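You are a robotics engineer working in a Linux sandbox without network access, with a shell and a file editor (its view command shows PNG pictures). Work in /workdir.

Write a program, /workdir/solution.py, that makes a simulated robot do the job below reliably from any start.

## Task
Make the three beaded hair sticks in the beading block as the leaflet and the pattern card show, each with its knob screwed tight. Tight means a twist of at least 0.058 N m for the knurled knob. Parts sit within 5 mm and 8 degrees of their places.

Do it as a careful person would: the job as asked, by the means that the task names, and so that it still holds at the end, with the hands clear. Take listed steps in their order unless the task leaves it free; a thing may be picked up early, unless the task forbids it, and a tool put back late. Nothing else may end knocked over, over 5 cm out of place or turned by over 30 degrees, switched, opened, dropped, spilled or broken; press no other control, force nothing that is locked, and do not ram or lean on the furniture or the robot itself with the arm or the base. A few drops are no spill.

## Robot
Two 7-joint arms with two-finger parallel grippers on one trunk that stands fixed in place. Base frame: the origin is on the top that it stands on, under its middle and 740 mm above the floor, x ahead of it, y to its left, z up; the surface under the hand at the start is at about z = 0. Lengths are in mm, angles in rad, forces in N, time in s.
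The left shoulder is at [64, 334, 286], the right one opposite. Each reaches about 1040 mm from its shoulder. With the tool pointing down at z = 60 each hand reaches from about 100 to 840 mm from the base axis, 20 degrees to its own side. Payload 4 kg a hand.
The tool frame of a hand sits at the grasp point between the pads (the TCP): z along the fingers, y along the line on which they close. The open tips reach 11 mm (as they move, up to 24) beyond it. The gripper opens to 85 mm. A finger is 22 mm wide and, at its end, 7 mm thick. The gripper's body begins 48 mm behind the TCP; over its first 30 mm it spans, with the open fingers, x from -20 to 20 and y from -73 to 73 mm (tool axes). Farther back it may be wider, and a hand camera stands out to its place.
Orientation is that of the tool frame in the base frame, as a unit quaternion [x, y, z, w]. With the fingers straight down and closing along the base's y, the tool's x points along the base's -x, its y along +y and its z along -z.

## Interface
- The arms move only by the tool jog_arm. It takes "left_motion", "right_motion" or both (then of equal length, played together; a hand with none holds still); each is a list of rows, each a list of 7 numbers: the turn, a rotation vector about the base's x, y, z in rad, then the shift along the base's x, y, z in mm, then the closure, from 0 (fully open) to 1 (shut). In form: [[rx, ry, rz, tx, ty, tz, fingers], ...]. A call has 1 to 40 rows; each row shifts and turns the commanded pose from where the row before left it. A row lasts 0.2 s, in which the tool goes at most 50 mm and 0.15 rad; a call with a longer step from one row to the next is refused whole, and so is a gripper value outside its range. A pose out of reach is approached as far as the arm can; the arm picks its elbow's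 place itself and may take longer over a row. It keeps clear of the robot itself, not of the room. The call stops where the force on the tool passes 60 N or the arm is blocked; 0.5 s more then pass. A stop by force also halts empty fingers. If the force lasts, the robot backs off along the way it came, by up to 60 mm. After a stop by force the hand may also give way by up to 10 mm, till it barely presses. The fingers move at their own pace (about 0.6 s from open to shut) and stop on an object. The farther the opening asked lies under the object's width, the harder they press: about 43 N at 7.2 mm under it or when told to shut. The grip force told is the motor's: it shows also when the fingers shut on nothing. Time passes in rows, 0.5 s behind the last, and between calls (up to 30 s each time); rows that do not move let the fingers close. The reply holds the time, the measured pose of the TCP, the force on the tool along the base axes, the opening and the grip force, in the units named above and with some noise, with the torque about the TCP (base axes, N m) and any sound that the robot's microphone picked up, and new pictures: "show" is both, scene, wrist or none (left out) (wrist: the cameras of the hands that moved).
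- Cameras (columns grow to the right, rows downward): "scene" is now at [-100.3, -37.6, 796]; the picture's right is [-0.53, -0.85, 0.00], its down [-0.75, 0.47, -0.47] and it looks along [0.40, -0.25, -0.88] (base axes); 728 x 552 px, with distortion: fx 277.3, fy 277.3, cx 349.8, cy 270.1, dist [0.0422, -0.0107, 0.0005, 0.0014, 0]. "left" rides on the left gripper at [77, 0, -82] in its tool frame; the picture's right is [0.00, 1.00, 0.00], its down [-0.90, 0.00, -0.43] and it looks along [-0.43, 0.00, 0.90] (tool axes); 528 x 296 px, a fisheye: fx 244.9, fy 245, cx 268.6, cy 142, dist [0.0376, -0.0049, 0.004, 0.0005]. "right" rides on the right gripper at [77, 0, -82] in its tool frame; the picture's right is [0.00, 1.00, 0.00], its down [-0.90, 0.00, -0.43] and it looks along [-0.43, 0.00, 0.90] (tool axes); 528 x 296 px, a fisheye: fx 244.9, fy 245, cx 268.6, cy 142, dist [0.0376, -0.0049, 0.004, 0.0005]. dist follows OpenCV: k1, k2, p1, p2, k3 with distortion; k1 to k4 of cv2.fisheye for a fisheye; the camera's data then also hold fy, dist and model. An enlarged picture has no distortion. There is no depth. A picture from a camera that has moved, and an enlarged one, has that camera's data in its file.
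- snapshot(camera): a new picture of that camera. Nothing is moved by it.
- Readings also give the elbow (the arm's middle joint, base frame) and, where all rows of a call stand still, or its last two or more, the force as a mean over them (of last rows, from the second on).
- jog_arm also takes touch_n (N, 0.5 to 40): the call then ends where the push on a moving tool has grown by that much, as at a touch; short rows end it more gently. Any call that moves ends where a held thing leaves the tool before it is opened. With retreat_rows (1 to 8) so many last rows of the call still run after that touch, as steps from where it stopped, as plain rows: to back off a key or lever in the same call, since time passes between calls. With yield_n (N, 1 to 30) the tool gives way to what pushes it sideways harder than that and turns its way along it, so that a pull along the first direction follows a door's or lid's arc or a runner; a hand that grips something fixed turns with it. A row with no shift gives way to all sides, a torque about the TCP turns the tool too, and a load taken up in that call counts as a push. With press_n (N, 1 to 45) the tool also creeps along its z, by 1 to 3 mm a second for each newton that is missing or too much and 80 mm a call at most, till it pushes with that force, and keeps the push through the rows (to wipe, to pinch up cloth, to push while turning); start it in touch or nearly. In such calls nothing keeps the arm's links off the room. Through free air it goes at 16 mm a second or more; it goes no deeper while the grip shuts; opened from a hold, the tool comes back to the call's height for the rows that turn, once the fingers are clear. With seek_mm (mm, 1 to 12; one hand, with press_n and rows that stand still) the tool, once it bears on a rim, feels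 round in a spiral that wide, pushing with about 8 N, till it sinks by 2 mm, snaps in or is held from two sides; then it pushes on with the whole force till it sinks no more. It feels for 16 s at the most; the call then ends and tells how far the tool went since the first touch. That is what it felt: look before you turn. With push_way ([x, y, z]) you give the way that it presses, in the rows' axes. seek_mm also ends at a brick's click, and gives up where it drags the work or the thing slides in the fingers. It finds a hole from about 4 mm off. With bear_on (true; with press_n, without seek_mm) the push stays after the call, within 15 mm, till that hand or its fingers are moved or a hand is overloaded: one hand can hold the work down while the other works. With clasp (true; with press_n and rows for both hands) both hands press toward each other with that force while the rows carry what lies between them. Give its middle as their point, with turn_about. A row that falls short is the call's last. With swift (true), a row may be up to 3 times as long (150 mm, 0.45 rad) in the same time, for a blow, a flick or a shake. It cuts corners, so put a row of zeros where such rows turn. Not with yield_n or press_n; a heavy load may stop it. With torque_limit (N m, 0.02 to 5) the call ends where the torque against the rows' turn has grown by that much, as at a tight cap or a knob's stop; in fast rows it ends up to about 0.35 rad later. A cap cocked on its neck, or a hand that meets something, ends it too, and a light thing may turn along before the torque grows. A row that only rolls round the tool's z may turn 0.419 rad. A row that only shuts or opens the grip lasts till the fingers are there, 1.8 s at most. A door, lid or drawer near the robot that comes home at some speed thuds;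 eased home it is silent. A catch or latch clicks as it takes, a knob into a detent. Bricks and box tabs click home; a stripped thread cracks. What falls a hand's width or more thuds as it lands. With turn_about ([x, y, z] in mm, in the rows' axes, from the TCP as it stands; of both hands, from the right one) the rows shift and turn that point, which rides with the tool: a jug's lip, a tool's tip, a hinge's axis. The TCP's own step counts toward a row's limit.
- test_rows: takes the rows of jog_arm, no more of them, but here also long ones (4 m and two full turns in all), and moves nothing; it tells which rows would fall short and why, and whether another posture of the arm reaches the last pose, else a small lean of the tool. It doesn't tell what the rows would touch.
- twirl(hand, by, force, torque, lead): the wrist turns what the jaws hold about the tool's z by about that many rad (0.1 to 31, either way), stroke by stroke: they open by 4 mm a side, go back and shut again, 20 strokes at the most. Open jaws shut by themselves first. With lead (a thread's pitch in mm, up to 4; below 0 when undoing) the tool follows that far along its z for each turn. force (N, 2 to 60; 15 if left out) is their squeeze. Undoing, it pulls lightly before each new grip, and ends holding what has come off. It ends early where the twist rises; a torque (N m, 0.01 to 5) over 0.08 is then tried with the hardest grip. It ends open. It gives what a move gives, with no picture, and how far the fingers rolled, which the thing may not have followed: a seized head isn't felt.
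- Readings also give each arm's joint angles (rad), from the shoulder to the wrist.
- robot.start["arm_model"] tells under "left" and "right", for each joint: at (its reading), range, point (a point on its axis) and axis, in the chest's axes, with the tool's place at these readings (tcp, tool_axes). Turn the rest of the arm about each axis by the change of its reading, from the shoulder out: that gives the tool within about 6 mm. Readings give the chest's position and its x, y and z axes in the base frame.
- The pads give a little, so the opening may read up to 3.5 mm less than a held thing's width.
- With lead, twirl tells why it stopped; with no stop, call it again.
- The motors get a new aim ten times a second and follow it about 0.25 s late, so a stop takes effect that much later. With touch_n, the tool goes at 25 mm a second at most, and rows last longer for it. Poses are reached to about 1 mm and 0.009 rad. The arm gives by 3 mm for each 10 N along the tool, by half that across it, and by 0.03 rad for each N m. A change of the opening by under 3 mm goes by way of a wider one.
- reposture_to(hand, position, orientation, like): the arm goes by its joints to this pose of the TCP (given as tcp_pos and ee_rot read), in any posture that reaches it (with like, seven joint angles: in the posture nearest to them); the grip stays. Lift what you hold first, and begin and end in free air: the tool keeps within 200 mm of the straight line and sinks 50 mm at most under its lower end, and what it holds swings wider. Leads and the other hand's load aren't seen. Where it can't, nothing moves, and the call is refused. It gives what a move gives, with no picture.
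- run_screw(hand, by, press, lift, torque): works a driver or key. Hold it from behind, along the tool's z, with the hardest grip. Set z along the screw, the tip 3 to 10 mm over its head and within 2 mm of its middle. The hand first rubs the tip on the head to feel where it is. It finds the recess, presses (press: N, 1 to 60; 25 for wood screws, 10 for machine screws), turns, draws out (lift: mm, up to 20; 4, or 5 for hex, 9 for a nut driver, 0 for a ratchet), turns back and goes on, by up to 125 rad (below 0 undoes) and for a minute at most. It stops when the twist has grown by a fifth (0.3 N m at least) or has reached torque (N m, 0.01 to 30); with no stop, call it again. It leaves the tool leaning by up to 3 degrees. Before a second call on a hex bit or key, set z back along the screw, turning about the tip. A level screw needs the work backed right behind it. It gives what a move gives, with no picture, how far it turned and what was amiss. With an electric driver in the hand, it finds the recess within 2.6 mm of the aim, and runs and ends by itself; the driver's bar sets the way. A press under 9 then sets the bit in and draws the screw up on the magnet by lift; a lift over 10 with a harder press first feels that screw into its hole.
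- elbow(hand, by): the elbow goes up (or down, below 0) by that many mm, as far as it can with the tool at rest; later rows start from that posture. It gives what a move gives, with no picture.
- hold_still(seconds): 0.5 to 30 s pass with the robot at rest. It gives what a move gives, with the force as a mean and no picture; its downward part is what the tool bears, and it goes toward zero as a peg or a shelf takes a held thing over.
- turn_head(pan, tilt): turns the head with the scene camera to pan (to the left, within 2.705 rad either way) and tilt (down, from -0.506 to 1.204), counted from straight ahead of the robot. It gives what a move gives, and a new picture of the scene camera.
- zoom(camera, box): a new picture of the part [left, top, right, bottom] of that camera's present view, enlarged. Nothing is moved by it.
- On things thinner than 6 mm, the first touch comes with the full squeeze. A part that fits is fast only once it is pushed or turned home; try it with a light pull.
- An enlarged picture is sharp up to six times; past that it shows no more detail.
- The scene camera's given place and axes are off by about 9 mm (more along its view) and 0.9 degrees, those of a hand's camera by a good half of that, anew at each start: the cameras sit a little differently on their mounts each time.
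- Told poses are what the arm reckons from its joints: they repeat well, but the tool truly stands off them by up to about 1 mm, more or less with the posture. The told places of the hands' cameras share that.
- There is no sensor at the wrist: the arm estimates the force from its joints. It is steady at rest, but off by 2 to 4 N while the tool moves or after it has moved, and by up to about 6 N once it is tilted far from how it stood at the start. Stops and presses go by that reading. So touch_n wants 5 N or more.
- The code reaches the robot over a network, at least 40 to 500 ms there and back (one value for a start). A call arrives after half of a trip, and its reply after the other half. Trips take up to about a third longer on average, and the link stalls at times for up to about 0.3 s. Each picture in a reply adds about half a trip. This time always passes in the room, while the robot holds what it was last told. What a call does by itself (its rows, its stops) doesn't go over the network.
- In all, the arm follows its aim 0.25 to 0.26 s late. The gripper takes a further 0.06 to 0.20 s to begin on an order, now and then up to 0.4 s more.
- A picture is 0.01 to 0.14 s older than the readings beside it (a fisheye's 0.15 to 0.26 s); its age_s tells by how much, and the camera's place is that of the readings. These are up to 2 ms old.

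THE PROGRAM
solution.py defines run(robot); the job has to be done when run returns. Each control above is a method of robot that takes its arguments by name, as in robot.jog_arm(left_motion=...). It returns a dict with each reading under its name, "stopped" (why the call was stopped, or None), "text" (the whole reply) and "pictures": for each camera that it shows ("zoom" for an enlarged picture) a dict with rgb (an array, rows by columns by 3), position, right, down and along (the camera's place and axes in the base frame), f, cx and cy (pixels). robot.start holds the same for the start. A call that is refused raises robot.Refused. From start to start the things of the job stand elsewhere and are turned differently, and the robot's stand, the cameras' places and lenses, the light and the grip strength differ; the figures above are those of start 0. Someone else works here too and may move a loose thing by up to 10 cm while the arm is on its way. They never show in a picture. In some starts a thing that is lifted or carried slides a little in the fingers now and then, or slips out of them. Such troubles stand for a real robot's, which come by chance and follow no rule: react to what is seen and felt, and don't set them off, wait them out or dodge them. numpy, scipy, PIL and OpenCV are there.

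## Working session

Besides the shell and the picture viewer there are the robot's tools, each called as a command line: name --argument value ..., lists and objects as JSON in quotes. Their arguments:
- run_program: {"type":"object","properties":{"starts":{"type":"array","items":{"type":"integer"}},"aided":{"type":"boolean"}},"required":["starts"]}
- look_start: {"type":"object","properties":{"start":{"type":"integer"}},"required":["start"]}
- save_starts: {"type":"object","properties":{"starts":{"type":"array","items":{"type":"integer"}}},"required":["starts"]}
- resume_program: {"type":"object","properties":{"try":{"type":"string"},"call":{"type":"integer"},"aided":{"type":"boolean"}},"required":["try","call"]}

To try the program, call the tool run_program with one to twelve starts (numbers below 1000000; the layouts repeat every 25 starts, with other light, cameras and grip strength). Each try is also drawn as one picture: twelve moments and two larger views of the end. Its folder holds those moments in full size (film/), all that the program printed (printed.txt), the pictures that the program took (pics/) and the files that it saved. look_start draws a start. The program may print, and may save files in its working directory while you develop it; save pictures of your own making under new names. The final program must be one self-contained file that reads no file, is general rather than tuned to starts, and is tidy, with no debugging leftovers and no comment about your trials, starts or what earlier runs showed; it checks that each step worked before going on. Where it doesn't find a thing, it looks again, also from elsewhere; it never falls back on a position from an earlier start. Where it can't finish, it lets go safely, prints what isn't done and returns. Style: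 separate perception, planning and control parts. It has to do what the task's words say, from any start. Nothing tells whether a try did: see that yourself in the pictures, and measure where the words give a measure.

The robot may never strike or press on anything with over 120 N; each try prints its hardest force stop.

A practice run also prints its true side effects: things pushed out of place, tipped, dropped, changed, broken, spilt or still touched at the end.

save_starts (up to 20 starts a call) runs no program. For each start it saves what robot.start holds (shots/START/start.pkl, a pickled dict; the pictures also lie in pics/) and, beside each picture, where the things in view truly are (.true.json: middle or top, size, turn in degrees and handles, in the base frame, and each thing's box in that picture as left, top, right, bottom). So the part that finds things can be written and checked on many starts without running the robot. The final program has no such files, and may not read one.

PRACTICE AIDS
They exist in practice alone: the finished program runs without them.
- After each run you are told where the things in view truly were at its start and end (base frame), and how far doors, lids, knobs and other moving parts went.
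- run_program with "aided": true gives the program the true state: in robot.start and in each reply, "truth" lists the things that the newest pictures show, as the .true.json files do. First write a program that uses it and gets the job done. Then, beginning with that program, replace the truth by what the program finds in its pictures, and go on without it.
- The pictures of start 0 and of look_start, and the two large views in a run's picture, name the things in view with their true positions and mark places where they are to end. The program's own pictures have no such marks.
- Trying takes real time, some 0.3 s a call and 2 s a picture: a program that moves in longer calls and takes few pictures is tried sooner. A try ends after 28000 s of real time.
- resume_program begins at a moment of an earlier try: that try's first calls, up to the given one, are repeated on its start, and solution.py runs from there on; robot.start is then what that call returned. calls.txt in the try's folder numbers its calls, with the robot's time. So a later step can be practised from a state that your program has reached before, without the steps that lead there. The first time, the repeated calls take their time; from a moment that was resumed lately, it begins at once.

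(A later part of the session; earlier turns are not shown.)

```bash
cd /workdir; cat dev/src/12_parts.py dev/src/13_model.py
```

```text
# ---- Beads and knobs -----------------------------------------------------------------

@dataclass(eq=False)
class Part:
    """A bead or knob on the table.  `fit` is its pose, once it has been seen from near by."""
    colour: str
    place: np.ndarray
    votes: int = 1
    fit: Fit = None

    @property
    def shape(self):
        return KIT[self.colour]

    @property
    def is_sure(self):
        """From afar, marks on the pale table can pass for a white bead, and the block's grain for brass."""
        return self.fit is not None or not self.is_on_block and (self.colour != "white" or self.votes > 2)

    @property
    def is_on_block(self):
        return self.place[2] > BLOCK_SIZE[2]

    def box(self):
        return Box.rod(self.place - UP, self.place + UP, self.shape.radius + (1 if self.fit else 2.5))


def in_plain_sight(eye, point, solids):
    way = point + np.linspace(0, 0.85, 60)[:, None] * (eye - point)
    return all(solid.distance(way).min() > 0 for solid in solids)


def coloured_spots(rgb, step):
    """Colour and pixels of each patch that has a part's size."""
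    hue, saturation, value = hsv(smooth(rgb, 0.7))
    for names, (middle, spread) in FAMILIES.items():
        strong = saturation > (0.42 if names == GOLDEN else 0.3)
        mask = (np.abs(wrap(hue - middle, 360)) < spread) & strong & (value > 0.15)
        mask = cv2.morphologyEx(np.uint8(mask), cv2.MORPH_CLOSE, np.ones((3, 3), np.uint8))
        for patch in blobs(mask):
            sides = sorted(cv2.minAreaRect(np.float32(np.column_stack(patch) * step))[1])
            if 70 < len(patch[0]) * step ** 2 < 650 and sides[0] > 8 and sides[1] < 36:
                yield hue_name(hue[patch]), patch


def white_spots(rgb, step, on_mat):
    """A white bead shows as a dark hole in a ring that is bright all round."""
    _, saturation, value = hsv(rgb)
    ring, value = ring_kernel(5, 6.5, step), smooth(value, 1 / step)
    level, tint = (cv2.filter2D(channel, -1, ring) for channel in (value, saturation))
    around = cv2.filter2D(value, -1, ring_kernel(13, 18, step))
    hole = (cv2.erode(value, np.uint8(ring > 0)) - value) / (level + 0.01)
    hole *= (tint < 0.22) & (level > 0.35) & (level > around * np.where(on_mat, 1.1, 0.92))
    return [("white", ([row], [column])) for row, column in peaks(hole, 0.05, 8)]


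def spot_parts(views, area, solids, mat):
    """The parts that the views show on a level grid of points, best attested first."""
    points, step, floor = area + 10 * UP, norm(area[0, 1] - area[0, 0]), area[0, 0, 2]
    on_mat = mat.box.distance(area) < 1 if mat else False
    groups = []
    for view in views:
        rgb = view.sample(points)
        for colour, patch in [*coloured_spots(rgb, step), *white_spots(rgb, step, on_mat)]:
            point = points[patch].mean(0)
            if unit(view.eye - point)[2] < 0.6 or not in_plain_sight(view.eye, point, solids):
                continue
            top = floor + (9 if colour == "white" else 7) + (MAT_HEIGHT if mat and mat.inside(point) > 0 else 0)
            point = view.on_level(view.project(point), top)
            group = next((group for group in groups
                          if alike(group[0][0], colour) and apart(group[0][1], point) < 13), None)
            if group is None:
                groups.append(group := [])
            group.append((colour, point))
    parts = []
    for group in sorted(groups, key=lambda group: (group[0][0] == "white", -len(group))):
        colours, places = zip(*group)
        part = Part(max(colours, key=colours.count), np.median(places, axis=0), len(group))
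        is_free = all(solid.distance(at_height(part.place, floor + 3)) > 0 for solid in solids)
        if is_free and all(apart(part.place, other.place) > 12 for other in parts):
            parts.append(part)
    return sorted(parts, key=lambda part: -part.votes)


def upright_poses(shape, place, floor):
    return [(frame(at_height(place, floor + shape.height / 2), heading(spin)), LEVEL + turning(UP))
            for spin in np.arange(0, shape.pitch - 0.1, 0.2)]


def resting_poses(shape, part, mat):
    """Each way that a shape can rest at a part's place, with the freedoms that it then has."""
    place = part.place
    depth = mat.inside(place) if mat else -100
    floors = [0.0] * bool(depth < 3) + [MAT_HEIGHT] * bool(depth > -6)
    for floor in [BLOCK_SIZE[2]] if part.is_on_block else floors:
        yield from upright_poses(shape, place, floor)
        for way in np.arange(0, math.pi * (2 if shape.has_top else 1), 0.2):
            yield frame(at_height(place, floor + shape.width / 2), UP, heading(way)), LEVEL + turning(UP)
    if -shape.radius - 3 < depth < 4:
        hinge = np.cross(mat.inward(place), UP)
        for slope in (0.35, 0.6, 0.85):
            height = shape.width / 2 * math.sin(slope) + shape.height / 2 * (math.cos(slope) - 1)
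            for pose, _ in upright_poses(shape, place, height):
                pose = moved(pose, turn=hinge * slope)
                yield pose, LEVEL + turning(hinge) + sliding(UP) + turning(pose[:3, 2]) * (not shape.is_round)


def locate(shape, guesses, views, reach):
    """The best fit to all views, from pairs of a rough pose and its freedoms."""
    rough = []
    for pose, freedoms in guesses:
        pose = sweep(shape, pose, views[-1], reach).pose
        rough.append((sum(sweep(shape, pose, view, 1).evidence for view in views), pose, freedoms))
    rough.sort(key=lambda entry: -entry[0])
    return best_of(refine(shape, pose, views, freedoms) for _, pose, freedoms in rough[:5])


def colour_at(view, place, radius):
    disc = grid(frame(place, view.pose[:3, 0], view.eye - place), (-radius, radius), (-radius, radius), 0.5)
    return colour_of(view.sample(disc))


def is_shown(fit, colour, view):
    """Whether a view has both the edges and the colour of a fit."""
    return sweep(fit.shape, fit.pose, view, 1).quality > 0.24 and alike(colour, colour_at(view, fit.place, 6))


def measure_part(part, views, mat):
    """The part's colour and pose from close views, or None if it is not at its place."""
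    fits = {colour: locate(KIT[colour], resting_poses(KIT[colour], part, mat), views, 3 if part.fit else 8)
            for colour in KIT if alike(colour, part.colour)}
    colour = max(fits, key=lambda name: fits[name].evidence + 4 * (name == part.colour))
    return (colour, fits[colour]) if is_shown(fits[colour], colour, views[-1]) else None


def measure_held(shape, expected, tool, view):
    """A held part's pose in the tool's frame.  Between the pads it can only slide and swing."""
    pose, hinge = tool @ expected, tool[:3, 1]
    ahead = unit(np.cross(hinge, pose[:3, 2]))

    def fit_with(swings, freedoms):
        slides = [moved(pose, ahead * k, hinge * swing) for k in np.arange(-7, 7.1, 0.5) for swing in swings]
        rough = max(slides, key=lambda trial: sweep(shape, trial, view, 0).evidence - 0.5 * norm(trial - pose))
        return refine(shape, rough, [view], sliding(ahead, hinge) + freedoms, stiffness=0.3)

    straight, swung = fit_with([0], []), fit_with(np.arange(-0.3, 0.31, 0.1), turning(hinge))
    fit = swung if swung.quality > straight.quality + 0.06 else straight
    return Fit(shape, inverse(tool) @ fit.pose, fit.found, fit.sought)


# ---- Sticks --------------------------------------------------------------------------

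@dataclass(eq=False)
class Stick:
    """A lying stick.  Until it is seen from near by, its place is unsure along the line of sight."""
    pose: np.ndarray
    seen_from: np.ndarray
    is_awkward: bool = False

    def box(self):
        return stick_box(self.pose, 8)

    def at_level(self, height):
        """The level pose at that height which is on the line of sight."""
        place, sight = self.pose[:3, 3], self.pose[:3, 3] - self.seen_from
        return frame(place + sight * (height - place[2]) / sight[2], UP, at_height(self.pose[:3, 2], 0))

    def is_near(self, other):
        return abs(self.pose[:3, 2] @ other.pose[:3, 2]) > 0.9 and other.box().distance(self.pose[:3, 3]) < 16

    def cradle(self):
        """The piece of the cradle under its shaft."""
        on_table = frame(at_height(self.pose[:3, 3], 0), UP, at_height(self.pose[:3, 2], 0))
        return Box.spanning(on_table, (0, -28, POINT), (24, 28, 0), pad=4)


def stick_box(pose, radius=COLLAR):
    return Box.rod(*carry(pose, [(0, 0, POINT), (0, 0, TIP)]), radius)


def line_strength(image, way, length, middles):
    """How far lines at `middles` pixels along `way` all stand out from both their sides."""
    def nearby(source, distance, direction):
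        return np.roll(source, np.round(-distance * heading(direction)[:2]).astype(int), (1, 0))

    line = np.mean([nearby(image, k, way) for k in np.linspace(-length / 2, length / 2, 9)], axis=0)
    line -= np.maximum(nearby(line, 4, way + math.pi / 2), nearby(line, 4, way - math.pi / 2))
    return np.min([nearby(line, middle, way) for middle in middles], axis=0)


def spot_sticks(view, others, area, solids):
    """The lying sticks in a view, each a dark line that goes on as a golden one.  Other views tell their height."""
    points, step = area + 14 * UP, norm(area[0, 1] - area[0, 0])
    hue, saturation, value = hsv(view.sample(points))
    dark = smooth(-np.log(value + 0.1) / 2, 0.6)
    gold = smooth(saturation * (np.abs(hue - HUES["brass"] - 3) < 10) * (value > 0.2), 0.6)
    ways = np.arange(0, 2 * math.pi, deg(3))
    scores = np.array([np.minimum(line_strength(dark, way, 30 / step, np.array([-75, -48, -21]) / step),
                                  line_strength(gold, way, 24 / step, np.array([18, 50]) / step))
                       for way in ways])
    row = frame((0, 0, 0), area[0, 1] - area[0, 0])
    sticks = []
    for at in peaks(scores.max(0), 0.06, 4)[:12]:
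        way = carry(row, heading(ways[scores[:, at[0], at[1]].argmax()]))
        stick = Stick(frame(points[at], UP, way), view.eye)
        if in_plain_sight(view.eye, points[at], solids) and not any(map(stick.is_near, sticks)):
            ends = carry(stick.pose, [(0, 0, POINT), (0, 0, TIP)])
            helpers = [other for other in others if other is not view and other.shows(ends, 10).all()]
            stick.pose = measure_stick(stick, helpers + [view])
            if stick.pose is not None:
                stick.pose = stick.at_level(np.clip(stick.pose[2, 3], COLLAR, CRADLE_HEIGHT))
                sticks.append(stick)
    return sticks


def shows_pin(pose, view):
    """Whether a golden line stands out from its surroundings where a stick has its pin."""
    across = unit(np.cross(pose[:3, 2], view.eye - pose[:3, 3]))
    line = carry(pose, [(0, 0, z) for z in range(15, 56, 4)])
    hue, saturation, _ = hsv(view.sample(line + np.array([-8, 8, -1, 0, 1])[:, None, None] * across))
    return (abs(np.median(hue[2:]) - HUES["brass"] - 3) < 8
            and np.median(saturation[2:].max(0) - saturation[:2].max(0)) > 0.1)


def measure_stick(stick, views):
    """A lying stick's pose, in its cradle or on the table, or None if it is not there."""
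    along = unit(at_height(stick.pose[:3, 2], 0))
    rising = (sliding(UP) + turning(np.cross(UP, along), by=0.015)) * (len(views) > 1)
    guesses = [(moved(stick.at_level(height), slide * along, swing * UP), LEVEL + turning(UP, by=0.015) + rising)
               for height in (CRADLE_HEIGHT, COLLAR) for slide in (-4, 6, 16) for swing in np.arange(-0.06, 0.07, 0.03)]
    fit = locate(STICK, guesses, views, 7)
    is_there = sweep(STICK, fit.pose, views[-1], 1).quality > 0.24 and shows_pin(fit.pose, views[-1])
    return fit.pose if is_there else None


def measure_held_stick(expected, tool, views):
    """A held stick's pose in the tool's frame."""
    pose = tool @ expected
    along, hinge = pose[:3, 2], tool[:3, 1]
    across = np.cross(hinge, along)
    slides = [moved(pose, along * k + across * m, hinge * swing)
              for k in np.arange(-9, 9.1, 1.5) for m in (0, -3, 3) for swing in np.arange(-0.18, 0.19, 0.045)]
    slides.sort(key=lambda trial: norm(trial - pose) - sum(sweep(STICK, trial, view, 0).evidence for view in views))
    freedoms = sliding(along, across, hinge) + turning(hinge, across, by=0.012)
    fit = best_of(refine(STICK, trial, views, freedoms, stiffness=0.3) for trial in [pose, *slides[:3]])
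    return Fit(STICK, inverse(tool) @ fit.pose, fit.found, fit.sought)


def tip_height(hole):
    return hole[2] - HOLE_DEPTH + TIP - POINT


def measure_tip(view, hole, bare):
    """The tip of the stick that stands loosely in a hole, with `bare` mm of its pin showing."""
    pin = Shape([(radius, z - TIP) for radius, z in [(PIN_END[0][0], TIP - min(bare, 25)), *PIN_END]])
    place = at_height(hole, tip_height(hole))
    for reach in (8, 1.5):
        place = sweep(pin, frame(place, z=place - hole), view, reach).place
    fit = refine(pin, frame(place, z=place - hole), [view], LEVEL)
    golden = colour_at(view, fit.place - 3 * UP, 1.5) in GOLDEN
    return fit.place if fit.quality > 0.38 and golden else None


def measure_knob(hole, seat, views):
    """The knob on the stick in a hole, at most its thread's run above its seat, or None if it is not there."""
    guesses = [(frame(at_height(hole, seat + KNOB.height / 2 + gap)), LEVEL + sliding(UP))
               for gap in np.linspace(0, THREAD_RUN, 4)]
    fit = locate(KNOB, guesses, views, 10)
    return fit.place if is_shown(fit, "brass", views[-1]) else None


def measure_gap(hole, knob, bead, views):
    """How far a knob stands above the top bead, whose shape is given."""
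    axis, closed = unit(knob - hole), (KNOB.height + bead.height) / 2
    knob = refine(KNOB, frame(knob, z=axis), views, LEVEL + sliding(UP)).place
    guesses = [(frame(knob - (closed + gap) * axis, pose[:3, 0], axis), freedoms + sliding(UP))
               for gap in np.linspace(0, THREAD_RUN, 3) for pose, freedoms in upright_poses(bead, knob, 0)]
    return (knob - locate(bead, guesses, views, 1).place) @ axis - closed


# ---- What is known of the bench ------------------------------------------------------

@dataclass(eq=False)
class Stack:
    """A hole of the block, and what has been built in it."""
    hole: np.ndarray
    wanted: tuple = ()
    standing: bool = False
    beads: int = 0
    capped: bool = False
    tight: bool = False

    @property
    def tip(self):
        return at_height(self.hole, tip_height(self.hole))

    @property
    def bare(self):
        """The length of pin above the beads."""
        return TIP - COLLAR - sum(KIT[colour].height for colour in self.wanted[:self.beads])

    @property
    def seat(self):
        """The height at which the next part comes to rest."""
        return self.tip[2] - self.bare

    def solids(self):
        """The stick is loose in its hole, so these leave room for its lean."""
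        collar = self.tip - (TIP - COLLAR) * UP
        top = self.tip + (6 if self.capped else -6) * UP
        return [Box.rod(self.hole, collar, 8), Box.rod(collar, top, 15)] if self.standing else []

    def undone(self):
        """What is still to do here, in words."""
        beads = [f"the {colour} bead is not on" for colour in self.wanted[self.beads:]]
        return ["it is not in the block"] * (not self.standing) + beads + ["its knob is not tight"] * (not self.tight)


@dataclass
class Bench:
    block: np.ndarray
    stacks: list = field(default_factory=list)
    boards: list = field(default_factory=list)
    mat: Mat = None
    parts: list = field(default_factory=list)
    sticks: list = field(default_factory=list)
    cradle: list = field(default_factory=list)

    SPAN = (-450, 680), (-320, 300)

    @property
    def empty_holes(self):
        return sum(not stack.standing for stack in self.stacks)

    def area(self, step):
        return grid(self.block, *self.SPAN, step)

    def pose(self, x, y, z, facing, lean=0):
        """A tool pose in the block's frame, with its angles in degrees."""
        return self.block @ tool_pose((x, y, z), deg(facing), deg(lean))

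    def table(self):
        return Box.spanning(self.block, (-1500, -1500, -100), (1500, 1500, 0))

    def block_top(self, step):
        return grid(moved(self.block, BLOCK_SIZE[2] * UP), *np.outer(BLOCK_SIZE[:2] / 2 + 10, (-1, 1)), step)

    def block_box(self):
        return Box(moved(self.block, BLOCK_SIZE[2] / 2 * UP), BLOCK_SIZE / 2, pad=0.5)

    def tall_things(self, but=None):
        """What can hide a part, other than the block.  Until both boards are found, all behind it may be one."""
        feet = Box(moved(self.block, 2.5 * UP), (BLOCK_SIZE[0] / 2 + 22, 11, 2.5), pad=2)
        solids = [feet, *(board.box() for board in self.boards)]
        if len(self.boards) < 2:
            solids.append(Box.spanning(self.block, (-450, 130, 0), (700, 450, 280)))
        solids += [solid for stack in self.stacks if stack is not but for solid in stack.solids()]
        solids += [stick.box() for stick in self.sticks if stick is not but]
        return solids + ([] if but in self.sticks and self.in_cradle(but) else self.cradle)

    def in_cradle(self, stick):
        middle = at_height(carry(stick.pose, (0, 0, POINT / 2)), CRADLE_HEIGHT)
        return any(box.distance(middle) < 0 for box in self.cradle)

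    def obstacles(self, but=None):
        """All that a hand keeps clear of, other than the table, the mat and the block."""
        pegs = [Box.rod(peg - 2 * UP, peg + 2 * UP, 2.5) for peg in (self.mat.pegs if self.mat else ())]
        parts = [part.box() for part in self.parts if part is not but and part.is_sure]
        return self.tall_things(but) + pegs + parts

    def note(self, parts):
        """Add the parts that are not known yet."""
        self.parts += [part for part in parts if all(apart(part.place, known.place) > 14 for known in self.parts)]

    def forget(self, part):
        self.parts = [known for known in self.parts if known is not part]
```

```bash
cd /workdir; cat dev/src/20_planning.py dev/src/21_moves.py
```

```text
# ======================================================================================
# Planning
# ======================================================================================

class Arm:
    """The kinematics of an arm whose joints roll and bend in turn."""
    SWIVELS = np.arange(-1.2, 1.21, 0.2)[:, None]

    def __init__(self, start, side):
        model = start["arm_model"][side]
        points = start["chest position"] + np.array([*model["point"], model["tcp"]]) @ start["chest axes"]
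        self.shoulder = at_height(points[0], points[1, 2])
        self.lengths = norm(np.diff(points[1::2], axis=0), axis=1)
        roll = np.sign(model["axis"][0][2])
        self.signs = np.array([roll, 1, -roll, 1, -roll, 1, -roll])
        self.range = np.array(model["range"])

    def place(self, joints):
        """The elbows, wrists and tool poses for rows of joint angles."""
        angles = np.atleast_2d(joints) * self.signs
        upper = Rotation.from_euler("ZY", angles[:, :2])
        fore = upper * Rotation.from_euler("ZY", angles[:, 2:4])
        tool = fore * Rotation.from_euler("ZYZ", angles[:, 4:] + (0, 0, math.pi))
        elbows = self.shoulder + upper.apply(self.lengths[0] * UP)
        wrists = elbows + fore.apply(self.lengths[1] * UP)
        poses = np.tile(np.eye(4), (len(angles), 1, 1))
        poses[:, :3, :3], poses[:, :3, 3] = tool.as_matrix(), wrists + tool.apply(self.lengths[2] * UP)
        return elbows, wrists, poses

    def postures(self, poses):
        """Joint angles along a row of poses, for each swivel of the elbow and both ways of the wrist."""
        upper, fore, hand = self.lengths
        poses = np.repeat(poses, len(self.SWIVELS), axis=0)
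        swivels = np.resize(self.SWIVELS, (len(poses), 1))
        reach = poses[:, :3, 3] - hand * poses[:, :3, 2] - self.shoulder
        span, ahead = norm(reach, axis=1, keepdims=True), unit(reach)
        side = unit(np.cross(UP, ahead))
        along = np.minimum((upper ** 2 + span ** 2 - fore ** 2) / (2 * span), upper)
        out = np.cos(swivels) * np.cross(ahead, side) + np.sin(swivels) * side
        elbows = along * ahead + np.sqrt(upper ** 2 - along ** 2) * out
        way = np.where(np.sum(elbows[:, :2] * ahead[:, :2], axis=1) < 0, -1, 1)
        first = np.column_stack([np.arctan2(way * elbows[:, 1], way * elbows[:, 0]),
                                 way * np.arccos(unit(elbows)[:, 2])])
        turned = Rotation.from_euler("ZY", first)
        x, y, z = turned.inv().apply(reach - elbows).T
        second = np.column_stack([np.arctan2(y, x), np.arctan2(np.hypot(x, y), z)])
        rest = (turned * Rotation.from_euler("ZY", second)).inv().as_matrix() @ poses[:, :3, :3]
        third = np.column_stack([np.arctan2(rest[:, 1, 2], rest[:, 0, 2]), np.arccos(np.clip(rest[:, 2, 2], -1, 1)),
                                 np.arctan2(-rest[:, 2, 1], rest[:, 2, 0])])
        both = [np.hstack([first, second, wrist]) for wrist in (third, third * (1, -1, 1) + (math.pi, 0, math.pi))]
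        rows = wrap(np.stack(both, 1) * self.signs).reshape(-1, len(self.SWIVELS), 2, 7)
        for before, row in zip(rows, rows[1:]):
            swapped = np.abs(wrap(row[:, 0, 4] - before[:, 0, 4])) > math.pi / 2
            row[swapped] = row[swapped, ::-1]
        return rows.reshape(len(rows), -1, 7).swapaxes(0, 1)

    def slack(self, joints):
        """How far each joint is from the nearer end of its range."""
        return np.minimum(joints - self.range[:, 0], self.range[:, 1] - joints)

    def column(self):
        """The arm's fixed foot, and the link that turns on top of it."""
        return [Box.rod(at_height(self.shoulder, low), self.shoulder, radius) for low, radius in ((0, 46.5), (200, 52))]

    def links(self, joints):
        elbows, wrists, _ = self.place(joints)
        return [Box.rod(self.shoulder, elbows[0], 58), Box.rod(elbows[0], wrists[0], 50)]


HEAD_STAND = [Box.rod((0, 0, 0), (0, 0, 30), 52), Box.rod((0, 0, 0), (0, 0, 800), 28),
              Box.spanning(np.eye(4), (-110, -35, 55), (85, 35, 135), pad=6),
              Box.rod((-90, -35, 800), (20, 0, 800), 85)]
CAMERA_MOUNT = frame((77, 0, -82), (0, 1, 0), (-0.43, 0, 0.90))


def finger_reach(opening):
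    """How far the fingertips stand beyond the TCP."""
    link = 57.15
    return 24.3 - link + math.sqrt(link ** 2 - (opening / 2 - 5.5) ** 2)


def hand_boxes(tool, opening):
    """The pads, then the fingers' links, the cameras and the body up to the wrist."""
    inner, tip = opening / 2, finger_reach(opening)
    pads = [Box.spanning(tool, (-11, side * inner, low), (11, side * (inner + thick), high))
            for side in (-1, 1) for thick, low, high in ((8, tip - 14, tip), (14, tip - 38, tip - 14))]
    knuckle, joint = np.array([0, 56 + opening / 12, -63 - 0.28 * opening]), np.array([0, inner + 26, tip - 51])
    links = [Box(tool @ frame(side * (knuckle + joint) / 2, z=side * (joint - knuckle)),
                 (12, 4, norm(joint - knuckle) / 2), pad=3) for side in np.array([(1, -1, 1), (1, 1, 1)])]
    spans = [((-12, -inner - 31, tip - 60), (12, inner + 31, tip - 40)), ((-18, -42, -93), (18, 42, -40)),
             ((-12, -knuckle[1] - 4, -93), (12, knuckle[1] + 4, knuckle[2])),
             ((40, -18, -103), (95, 18, -64)), ((30, -44, -168), (76, 44, -122))]
    return (pads + links + [Box.spanning(tool, low, high, pad=3) for low, high in spans]
            + [Box.rod(*carry(tool, [(0, 0, -112), (0, 0, -310)]), 44)])


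@functools.lru_cache(maxsize=None)
def hand_balls(opening):
    return np.vstack([box.balls(15 if box.pad else 7) for box in hand_boxes(np.eye(4), opening)])


AMPLE = 40.0


def least_gap(centres, radii, solids):
    """The least gap between balls and solids, counted up to AMPLE."""
    centres, radii = centres.reshape(-1, 3), np.broadcast_to(radii, centres.shape[:-1]).ravel()
    reach = radii[:, None] + AMPLE
    low, high = (centres - reach).min(0), (centres + reach).max(0)
    return min([AMPLE] + [np.min(solid.distance(centres) - radii) for solid in solids
                          if (solid.high > low).all() and (solid.low < high).all()])


def cheapest_first(options, work_out):
    """The plans for the options, by their whole cost.  Each option comes with a cost of its own."""
    queue = [(cost, k, option, None) for k, (cost, option) in enumerate(options)]
    heapq.heapify(queue)
    while queue:
        cost, k, option, plan = heapq.heappop(queue)
        if plan is not None:
            yield plan
        elif (plan := work_out(*option)) is not None:
            plan.cost += cost
            heapq.heappush(queue, (plan.cost, k, option, plan))


def seconds(start, end):
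    """About how long the joints take from one posture to another."""
    change = np.abs(end - start)
    return 3 * change.max(-1) + 0.3 * change.sum(-1)


@dataclass
class Plan:
    """Tool poses to pass on straight lines, and the arm's posture at each of them."""
    way: list
    joints: np.ndarray
    opening: float
    cost: float
    held: np.ndarray = None


class Planner:
    """Finds postures and routes for one arm.  The fingers may come nearer to `floors` than to `solids`."""
    LEAST_GAP, FAIR_GAP, TRAVEL_GAP = 1.5, 8.0, 15.0
    CHANCE = np.random.default_rng(0)

    def __init__(self, arm, joints, solids, floors):
        self.arm, self.joints, self.solids, self.floors = arm, joints, solids, floors

    def hand_gap(self, poses, opening, load=None, floors_only=False):
        poses, balls = np.reshape(poses, (-1, 4, 4)), hand_balls(round(opening))
        if load is not None:
            balls = np.vstack([balls, load.balls(10)])
        centres = balls[:, :3] @ poses[:, :3, :3].swapaxes(1, 2) + poses[:, None, :3, 3]
        gap = least_gap(centres, balls[:, 3], self.floors) + self.FAIR_GAP - self.LEAST_GAP
        return gap if floors_only else min(gap, least_gap(centres, balls[:, 3], self.solids))

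    def arm_gap(self, joints):
        """The gap of the links to the solids, and of the hand to its own upper arm."""
        elbows, wrists, poses = self.arm.place(joints)
        shoulder, parts = self.arm.shoulder, np.linspace(0, 1, 9)[:, None, None]
        links = np.concatenate([shoulder + (0.4 + 0.6 * parts) * (elbows - shoulder),
                                elbows + parts * (wrists - elbows)])
        radii = np.repeat([52, 44], 9)[:, None]
        balls = hand_balls(40)[::5]
        hand = balls[:, :3] @ poses[:, :3, :3].swapaxes(1, 2) + poses[:, None, :3, 3] - shoulder
        upper = unit(elbows - shoulder)[:, None]
        nearest = np.clip(np.sum(hand * upper, axis=2, keepdims=True), 0, self.arm.lengths[0]) * upper
        folded = np.min(norm(hand - nearest, axis=2) - balls[:, 3]) - 56
        return min(folded, least_gap(links, radii, self.solids + self.floors))

    def tightness(self, gap):
        return 0.15 * max(self.FAIR_GAP - gap, 0) ** 2 + 0.01 * (AMPLE - gap)

    def plan(self, way, opening, held=None):
        """The best postures for a way, or None if the hand or the arm cannot go it."""
        poses, marks = [way[0]], [0]
        for start, end in zip(way, way[1:]):
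            poses += between(start, end, 25, 0.2)
            marks.append(len(poses) - 1)
        rows = self.arm.postures(np.array(poses))
        slack = self.arm.slack(rows).min(1)
        jumps = np.abs(np.diff(rows[:, :, 4:], axis=1)).max((1, 2), initial=0)
        usable = np.nonzero((slack.min(1) > 0.025) & (slack[:, 3] > 0.2 * (rows[:, :, 3].min(1) < 1))
                            & (jumps < 0.6))[0]
        if not len(usable) or (gap := self.hand_gap(poses, opening)) < self.LEAST_GAP:
            return None
        costs = (0.25 * seconds(self.joints, rows[:, 0]) + 2.5 * np.repeat(self.arm.SWIVELS ** 2, 2)
                 + 10 * np.maximum(0.15 - slack, 0).sum(1) + 3 * jumps
                 + 5 * np.maximum(0.3 - np.abs(rows[:, :, 5]).min(1), 0)
                 + np.maximum(np.abs(rows[:, :, [4, 6]]).max(1) - (1.5, 2), 0) @ (4, 2))

        def with_arm(joints):
            arm_gap = self.arm_gap(joints)
            cost = self.tightness(gap) + self.tightness(arm_gap / 3)
            return Plan(way, joints[marks], opening, cost, held) if arm_gap > 6 else None

        return next(cheapest_first([(costs[k], (rows[k],)) for k in usable], with_arm), None)

    def is_straight_on(self, start, end, joints, opening, load):
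        """Whether a pose with these joint angles is near enough to go there on a straight line."""
        change = np.abs(joints - self.joints)
        if change[:6].max() > 0.5 or change[6] > 1.1:
            return False
        needed = min(self.FAIR_GAP, self.hand_gap([start, end], opening, load) - 1)
        return self.hand_gap(between(start, end, 15, 0.12), opening, load) >= needed

    def route(self, goal, opening, load):
        """Postures to pass, each reached from the last by turning all joints evenly."""
        def gap_at(joints):
            return min(self.hand_gap(self.arm.place(joints)[2], opening, load), self.arm_gap(joints))

        def is_clear(start, end):
            joints = np.linspace(start, end, math.ceil(np.abs(end - start).max() / 0.04) + 2)
            places = self.arm.place(joints)[2][:, :3, 3]
            if (Box.rod(places[0], places[-1] + 1e-6, 160).distance(places).max() > 0
                    or places[:, 2].min() < places[[0, -1], 2].min() - 35):
                return False
            ends = [gap_at(joints[k]) - 3 for k in (0, -1)]
            if min(ends) >= self.TRAVEL_GAP:
                return gap_at(joints) >= self.TRAVEL_GAP
            first, middle, last = np.array_split(joints, 3)
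            return all(gap_at(part) >= min(self.TRAVEL_GAP, needed)
                       for part, needed in ((first, ends[0]), (middle, np.mean(ends) + 3), (last, ends[1]))
                       if len(part))

        if is_clear(self.joints, goal):
            return [goal]
        nodes = [self.joints, goal, *(joints for joints in self.waypoints(goal) if gap_at(joints) > 25)]
        queue, done = [(0.0, 0.0, [0])], set()
        while queue:
            _, spent, path = heapq.heappop(queue)
            if path[-1] in done or (len(path) > 1 and not is_clear(nodes[path[-2]], nodes[path[-1]])):
                continue
            if path[-1] == 1:
                return [nodes[k] for k in path[1:]]
            done.add(path[-1])
            for k in set(range(len(nodes))) - done if len(path) < 5 else {1}:
                total = spent + 2 + seconds(nodes[path[-1]], nodes[k])
                heapq.heappush(queue, (total + (k != 1) * (2 + seconds(nodes[k], goal)), total, path + [k]))
        return None

    def waypoints(self, goal):
        """Postures above both ends of a route, and raised ones along it."""
        found = []
        for joints in (self.joints, goal):
            pose = self.arm.place(joints)[2][0]
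            for higher in (*(moved(pose, rise * UP) for rise in (70, 150, 260)), backed(pose, 100)):
                postures = self.arm.postures(higher[None])[:, 0]
                found.append(postures[np.argmin(seconds(joints, postures))])
        for part in np.linspace(0, 1, 28):
            raised = self.CHANCE.normal((0, -0.3, 0, -0.15, 0, 0, 0), (0.25, 0.2, 0.1, 0.25, 0.3, 0.3, 0.3))
            found.append(self.joints + part * (goal - self.joints) + raised)
        return [joints for joints in found if self.arm.slack(joints).min() > 0.1]


# ---- The ways of the hands -----------------------------------------------------------

HOVER, NEAR, PUSH = 170.0, 55.0, 45.0
STICK_OPENING = 28.0
ALL_ROUND = np.radians(np.arange(0, 360, 15))


def approach(pose):
    return [backed(pose, HOVER), backed(pose, NEAR), pose]


def plans_to(planner, poses, opening):
    """Plans for any one of the poses."""
    return cheapest_first([(0.0, ([pose], opening)) for pose in poses], planner.plan)


def lean_cost(lean):
    return 0.0 if lean == 0 else 6 + 4 * abs(lean)


def look_plans(planner, place, opening):
    """Plans for a look down at a place, by choice from where the hand can go on to it."""
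    def work_out(facing, lean):
        pose = tool_pose(place + 30 * UP, facing, lean)
        way = approach(pose)
        eye = (way[0] @ CAMERA_MOUNT)[:3, 3]
        if not in_plain_sight(eye, place, planner.solids):
            return None
        plan = planner.plan(way, opening)
        if plan is None and (plan := planner.plan(way[:1], opening)):
            plan.cost += 12
        return plan

    return cheapest_first([(lean_cost(lean), (facing, lean)) for facing in ALL_ROUND[::2]
                           for lean in np.radians([0, 20, -20, 40, -35])], work_out)


def is_upright(pose):
    return tilt_of(pose) < 0.12


def standing_lean(shape, held):
    """The tool's lean at which a held part stands upright, or None if none near a fit lean does that."""
    for x, y, z in [held[:3, 2]] + [-held[:3, 2]] * (not shape.has_top):
        lean = math.atan2(x, -z)
        if abs(y) < 0.2 and deg(-65) < lean < deg(91):
            return lean
    return None


def settling_leans(shape, held):
    """The leans at which a held part settles upright when it is let go.

    Each has a cost, for the part's tilt and for its fall if the fingertips reach the table before it.
    """
    exact, found = standing_lean(shape, held), []
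    for short in () if exact is None else np.radians([0, 10, 21]):
        lean = exact - np.sign(exact) * short
        if deg(-50) < lean < deg(70) and (short == 0 or short < abs(exact) - deg(20)):
            x, _, z = held[:3, 3]
            tips = (finger_reach(shape.width) - z) * math.cos(lean) + x * math.sin(lean) + 11 * abs(math.sin(lean))
            rim = shape.height / 2 * math.cos(short) + shape.width / 2 * math.sin(short)
            found.append((10 * short + max(tips + 0.5 - rim, 0), lean))
    return found


def is_square(shape, held):
    """Whether a held part stands straight in the fingers, with the pads flat on its sides."""
    spin = wrap(azimuth(held[:3, 0]) - math.pi / 2, shape.pitch)
    return abs(held[2, 2]) > 0.995 and (shape.is_round or abs(spin) < 0.05)


def sides_of(shape, pose):
    """From where a part can be taken: a cost, the tool's facing and the width between the pads."""
    if not is_upright(pose):
        across = shape.width if shape is CUBE else 2 * shape.radius
        return [(0, azimuth(pose[:3, 2]) + k * math.pi / 2, width)
                for k, width in enumerate([across, shape.height] * 2) if k % 2 == 0 or tilt_of(pose) > 1.4]
    if shape.is_round:
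        return [(0, facing, shape.width) for facing in ALL_ROUND]
    offs = wrap(ALL_ROUND, shape.pitch)
    return [(0 if abs(off) < 0.05 else 12, azimuth(pose[:3, 0]) + math.pi / 2 + facing,
             2 * shape.radius * math.cos(shape.pitch / 2 - abs(off))) for facing, off in zip(ALL_ROUND, offs)]


def grasp_plans(planner, fit):
    """Plans to take a part.  The best hold it square; the next best let it be stood up."""
    shape, pose = fit.shape, fit.pose
    low = 3.0 * (shape.has_top and is_upright(pose))
    grip_point = carry(pose, (0, 0, -low))

    def purpose_cost(facing, lean):
        if not settling_leans(shape, inverse(tool_pose(grip_point, facing, lean)) @ pose):
            return 40 + lean_cost(lean)
        return lean_cost(lean) if is_upright(pose) else 2 * abs(lean)

    def work_out(facing, lean, roll, width):
        level = tool_pose(grip_point, facing, lean)
        tool = moved(level, turn=roll * level[:3, 0])
        span = width + shape.height * abs(math.sin(roll))

        def gripping(offset, depth):
            return tool @ frame((-offset, 0, depth - finger_reach(width)))

        def held_by(grip):
            return inverse(grip) @ tool @ inverse(level) @ pose

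        def is_off_the_floor(grip):
            return planner.hand_gap(grip, span, floors_only=True) >= planner.FAIR_GAP

        grips = []
        for offset in (0, 3.5, -3.5, 7, -7) if lean == 0 else -np.sign(lean) * np.array([3.5, 6, 8]):
            depths = [depth for depth in np.arange(5, -low - 0.1, -0.5) if is_off_the_floor(gripping(offset, depth))]
            grips += [(0.25 * abs(offset) + 0.4 * (5 - depth) - 3 * min(depth, 0) + 0.25 * (12 - play),
                       gripping(offset, depth), span + play)
                      for depth in depths[:5:4] for play in (12, 7)]
        if not is_upright(pose):
            grips = [(cost + min(settling_leans(shape, held_by(grip)), default=[0])[0], grip, opening)
                     for cost, grip, opening in grips]
        grips = [(cost + planner.tightness(gap), cost, grip, opening) for cost, grip, opening in grips
                 if (gap := planner.hand_gap(grip, opening)) >= planner.LEAST_GAP]
        for _, cost, grip, opening in sorted(grips, key=lambda entry: entry[0])[:2]:
            if plan := planner.plan(approach(grip), opening, held_by(grip)):
                plan.cost += cost
                return plan
        return None

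    def is_roomy(facing, lean, roll, width):
        """A quick look at the hand's bulk, before its fingers are placed."""
        level = tool_pose(grip_point, facing, lean)
        return planner.hand_gap(backed(moved(level, turn=roll * level[:3, 0]), 40), width) > -12

    options = [(cost + purpose_cost(facing, lean) + 14 * (roll != 0), (facing, lean, roll, width))
               for cost, facing, width in sides_of(shape, pose) for roll in np.radians([0, 12, -12])
               for lean in np.radians([0, 12, -12, 25, -25, 36, -35, 48, 58, 68])]
    return cheapest_first(options, lambda *option: work_out(*option) if is_roomy(*option) else None)


def pushing_plans(planner, part):
    """Plans to push a part with the shut fingers, out of a corner or along a side towards open ground."""
    things, radius = planner.solids + planner.floors[1:], part.shape.radius

    def room(way, distance):
        point = part.place + distance * heading(way)
        return min(60, *(solid.distance(point) for solid in things))

    def work_out(way, aside, facing, lean, roll):
        level = tool_pose(part.place + carry(frame((0, 0, 0), heading(way)), (-radius - 16, aside, 0)), facing, lean)
        start = backed(moved(level, turn=roll * level[:3, 0]), finger_reach(0))
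        stroke = [moved(start, distance * heading(way)) for distance in np.linspace(0, PUSH + 6, 4)]
        rise = (planner.FAIR_GAP + 1 - planner.hand_gap(stroke, 0, floors_only=True)) * UP
        start, end = moved(stroke[0], rise), moved(stroke[-1], rise)
        if planner.hand_gap([start, end], 0) < planner.LEAST_GAP:
            return None
        return planner.plan([*approach(start), end], 0)

    ways = [(-0.5 * room(way, PUSH) - 0.2 * room(way, 3 * PUSH), way) for way in ALL_ROUND
            if min(room(way, distance) for distance in np.linspace(5, PUSH, 8)) > min(radius, room(way, 0) - 1)]
    return cheapest_first([(cost + abs(aside) + 6 * abs(lean) + 8 * abs(roll), (way, aside, facing, lean, roll))
                           for cost, way in ways for aside in (0, 6, -6) for facing in ALL_ROUND[::2]
                           for lean in np.radians([0, 25, -25, 50]) for roll in np.radians([0, 30, -30])], work_out)


def free_spots(bench, planner, taker, near):
    """Bare places on the table, each with a cost, that one arm reaches and from which `taker` lifts straight up."""
    spots = grid(bench.block, (-60, 420), (-190, 130), 10).reshape(-1, 3)
    gaps = np.min([solid.distance(spots + height * UP) - room for solid in planner.solids + planner.floors[1:]
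                   for height, room in ((10, 0), (150, 30))], axis=0)
    own, other = (norm((spots - arm.shoulder)[:, :2], axis=1) for arm in (planner.arm, taker))
    costs = (0.3 * np.maximum(70 - gaps, 0) + 0.1 * np.abs(np.clip(other, 320, 580) - other)
             + 0.2 * np.maximum(own - 760, 0) + 0.005 * norm(spots - near, axis=1))
    chosen = []
    for k in np.argsort(costs):
        if len(chosen) < 6 and gaps[k] > 22 and all(apart(spots[k], spot) > 40 for _, spot in chosen):
            chosen.append((costs[k], spots[k]))
    return chosen


def laying_plans(planner, spots, shape, held, present, opening):
    """Plans to put a held part down at one of the spots: upright, or else with the tool's `present` lean."""
    def work_out(spot, facing, lean):
        tool = tool_pose(spot, facing, lean)
        axis = abs((tool @ held)[2, 2])
        height = shape.height / 2 * axis + shape.width / 2 * math.sqrt(max(1 - axis ** 2, 0))
        tool = moved(tool, spot + (height + 0.5) * UP - carry(tool, held[:3, 3]))
        fall = max(planner.FAIR_GAP - 0.5 - planner.hand_gap(tool, shape.width, floors_only=True), 0)
        if fall > 14:
            return None
        return planner.plan([moved(tool, (fall + rise) * UP) for rise in (110, 15, 0)], opening, held)

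    leans = [(60.0, present), *settling_leans(shape, held)]
    return cheapest_first([(cost + lean_price, (spot, facing, lean)) for cost, spot in spots
                           for facing in ALL_ROUND[::2] for lean_price, lean in leans], work_out)


CLEARANCE = 27.0


def over_pin(shape, held, facing, tip, rise):
    """The tool pose that has a held part upright, with its underside `rise` above a pin's tip."""
    tool = tool_pose(tip, facing, standing_lean(shape, held))
    return moved(tool, tip + (rise + shape.height / 2) * UP - carry(tool, held[:3, 3]))


def threading_plans(planner, bench, stack, shape, held, opening):
    """Plans to bring a held part down a pin.  Faceted beads are turned as the leaflet shows them."""
    row = azimuth(bench.block[:3, 0])
    facings = ALL_ROUND if shape.is_round else row + (shape is CUBE) * math.pi / 4 + shape.pitch * np.arange(shape.sides)

    def work_out(facing, depth):
        plan = planner.plan([over_pin(shape, held, facing, stack.tip, rise)
                             for rise in (CLEARANCE + 35, CLEARANCE, -depth)], opening, held)
        if plan and shape is KNOB:
            plan.cost += 2 * abs(plan.joints[-1, 6] - 1.0)
        return plan

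    depths = [THREAD_RUN + 3] if shape is KNOB else np.arange(stack.bare + 4, 12, -8)
    return cheapest_first([(3.0 * k, (facing, depth)) for facing in facings for k, depth in enumerate(depths)], work_out)


def stick_grasp_plans(planner, stick, sequel_cost):
    """Plans to take a lying stick, by choice by its collar and with the camera towards its pin.

    The fingers keep beside the cradle; on the table they take it with their lower corner.
    `sequel_cost` tells how a pose in the fingers suits what follows; it is None for one that does not.
    """
    is_raised, sequels = stick[2, 3] > 2 * COLLAR, {}

    def work_out(along, way, lean, roll):
        level = tool_pose(carry(stick, (0, 0, along)), azimuth(way * stick[:3, 2]), way * lean)
        tool, offset = moved(level, turn=roll * stick[:3, 2]), 5 if is_raised else 6 * np.sign(lean)
        for depth in np.arange(8, 1.4, -0.5):
            grip = tool @ frame((way * offset, 0, depth - finger_reach(2 * COLLAR)))
            if planner.hand_gap(grip, STICK_OPENING, floors_only=True) >= planner.FAIR_GAP + 0.5:
                plan = planner.plan(approach(grip), STICK_OPENING, inverse(grip) @ stick)
                if plan and (along, way, lean) not in sequels:
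                    sequels[along, way, lean] = sequel_cost(plan.held)
                if plan is None or sequels[along, way, lean] is None:
                    return None
                plan.cost += sequels[along, way, lean] + 2 * max(4 - depth, 0)
                return plan
        return None

    return cheapest_first([(40 * (way < 0) - 2 * along + 3 * abs(roll) + 6 * abs(lean + deg(20)), (along, way, lean, roll))
                           for along in ((0,) if is_raised else (0, -24, -70)) for way in (1, -1)
                           for lean in np.radians([0, -10, -20, -30, 12, 25])
                           for roll in np.radians([0, 12, -12, 22, -22, 32, -32])], work_out)


def stick_laying_plans(planner, bench, held, suits):
    """Plans to lay a held stick on the bare table, at a pose that `suits`; the most open places come first."""
    def room(stick):
        return least_gap(stick_box(stick).balls(10)[:, :3], COLLAR, planner.solids + planner.floors[1:])

    sticks = [frame(spot + COLLAR * UP, UP, heading(way)) for way in ALL_ROUND[::3]
              for spot in grid(bench.block, (-180, 100), (-160, 130), 35).reshape(-1, 3)]
    for stick in sorted((stick for stick in sticks if room(stick) > 15), key=room, reverse=True):
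        tool = stick @ inverse(held)
        fall = max(planner.FAIR_GAP - planner.hand_gap(tool, 2 * COLLAR, floors_only=True), 0)
        plan = planner.plan([moved(tool, (fall + rise) * UP) for rise in (130, 20, 0)], STICK_OPENING, held)
        if plan and suits(stick):
            yield plan


def over_hole(held, facing, hole, rise):
    """The tool pose that has a held stick upright, with its point `rise` above a hole."""
    fingers = np.cross(held[:3, 2], np.cross(UP, held[:3, 2]))
    return frame(hole + (rise - POINT) * UP, heading(facing)) @ inverse(frame(held[:3, 3], fingers, held[:3, 2]))


def standing_plans(planner, hole, held):
    """Plans to put a held stick into a hole, to draw the open hand away and to raise it."""
    def work_out(facing):
        way = [over_hole(held, facing, hole, rise) for rise in (75, 18, -HOLE_DEPTH - 2)]
        return planner.plan(way + [moved(way[-1], rise * UP - 30 * heading(facing)) for rise in (10, 125)],
                            STICK_OPENING, held)

    return cheapest_first([(0.0, (facing,)) for facing in np.radians(np.arange(0, 360, 7.5))], work_out)


def standing_cost(planner, hole, held):
    """The cost of taking a held stick to a hole and standing it there, or None if that cannot be done."""
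    return next((plan.cost for plan in itertools.islice(standing_plans(planner, hole, held), 4)
                 if planner.route(plan.joints[0], 2 * COLLAR, stick_box(held))), None)


def holding_plans(planner, stack, behind):
    """Plans to hold a standing stick by its shaft, from about the azimuth `behind`.

    The hand lies so flat, with its camera below, that the other one can turn above it.
    """
    def work_out(facing, lean):
        grip = backed(tool_pose(stack.hole + 30 * UP, facing, lean), 8)
        near = backed(grip, 32)
        return planner.plan([moved(near, 45 * heading(facing) + 150 * UP), near, grip], STICK_OPENING)

    return cheapest_first([(abs(turn) + 4 * abs(lean + deg(48)), (behind + turn, lean))
                           for turn in np.radians(np.arange(-75, 76, 7.5)) for lean in np.radians([-45, -48, -52])], work_out)
```

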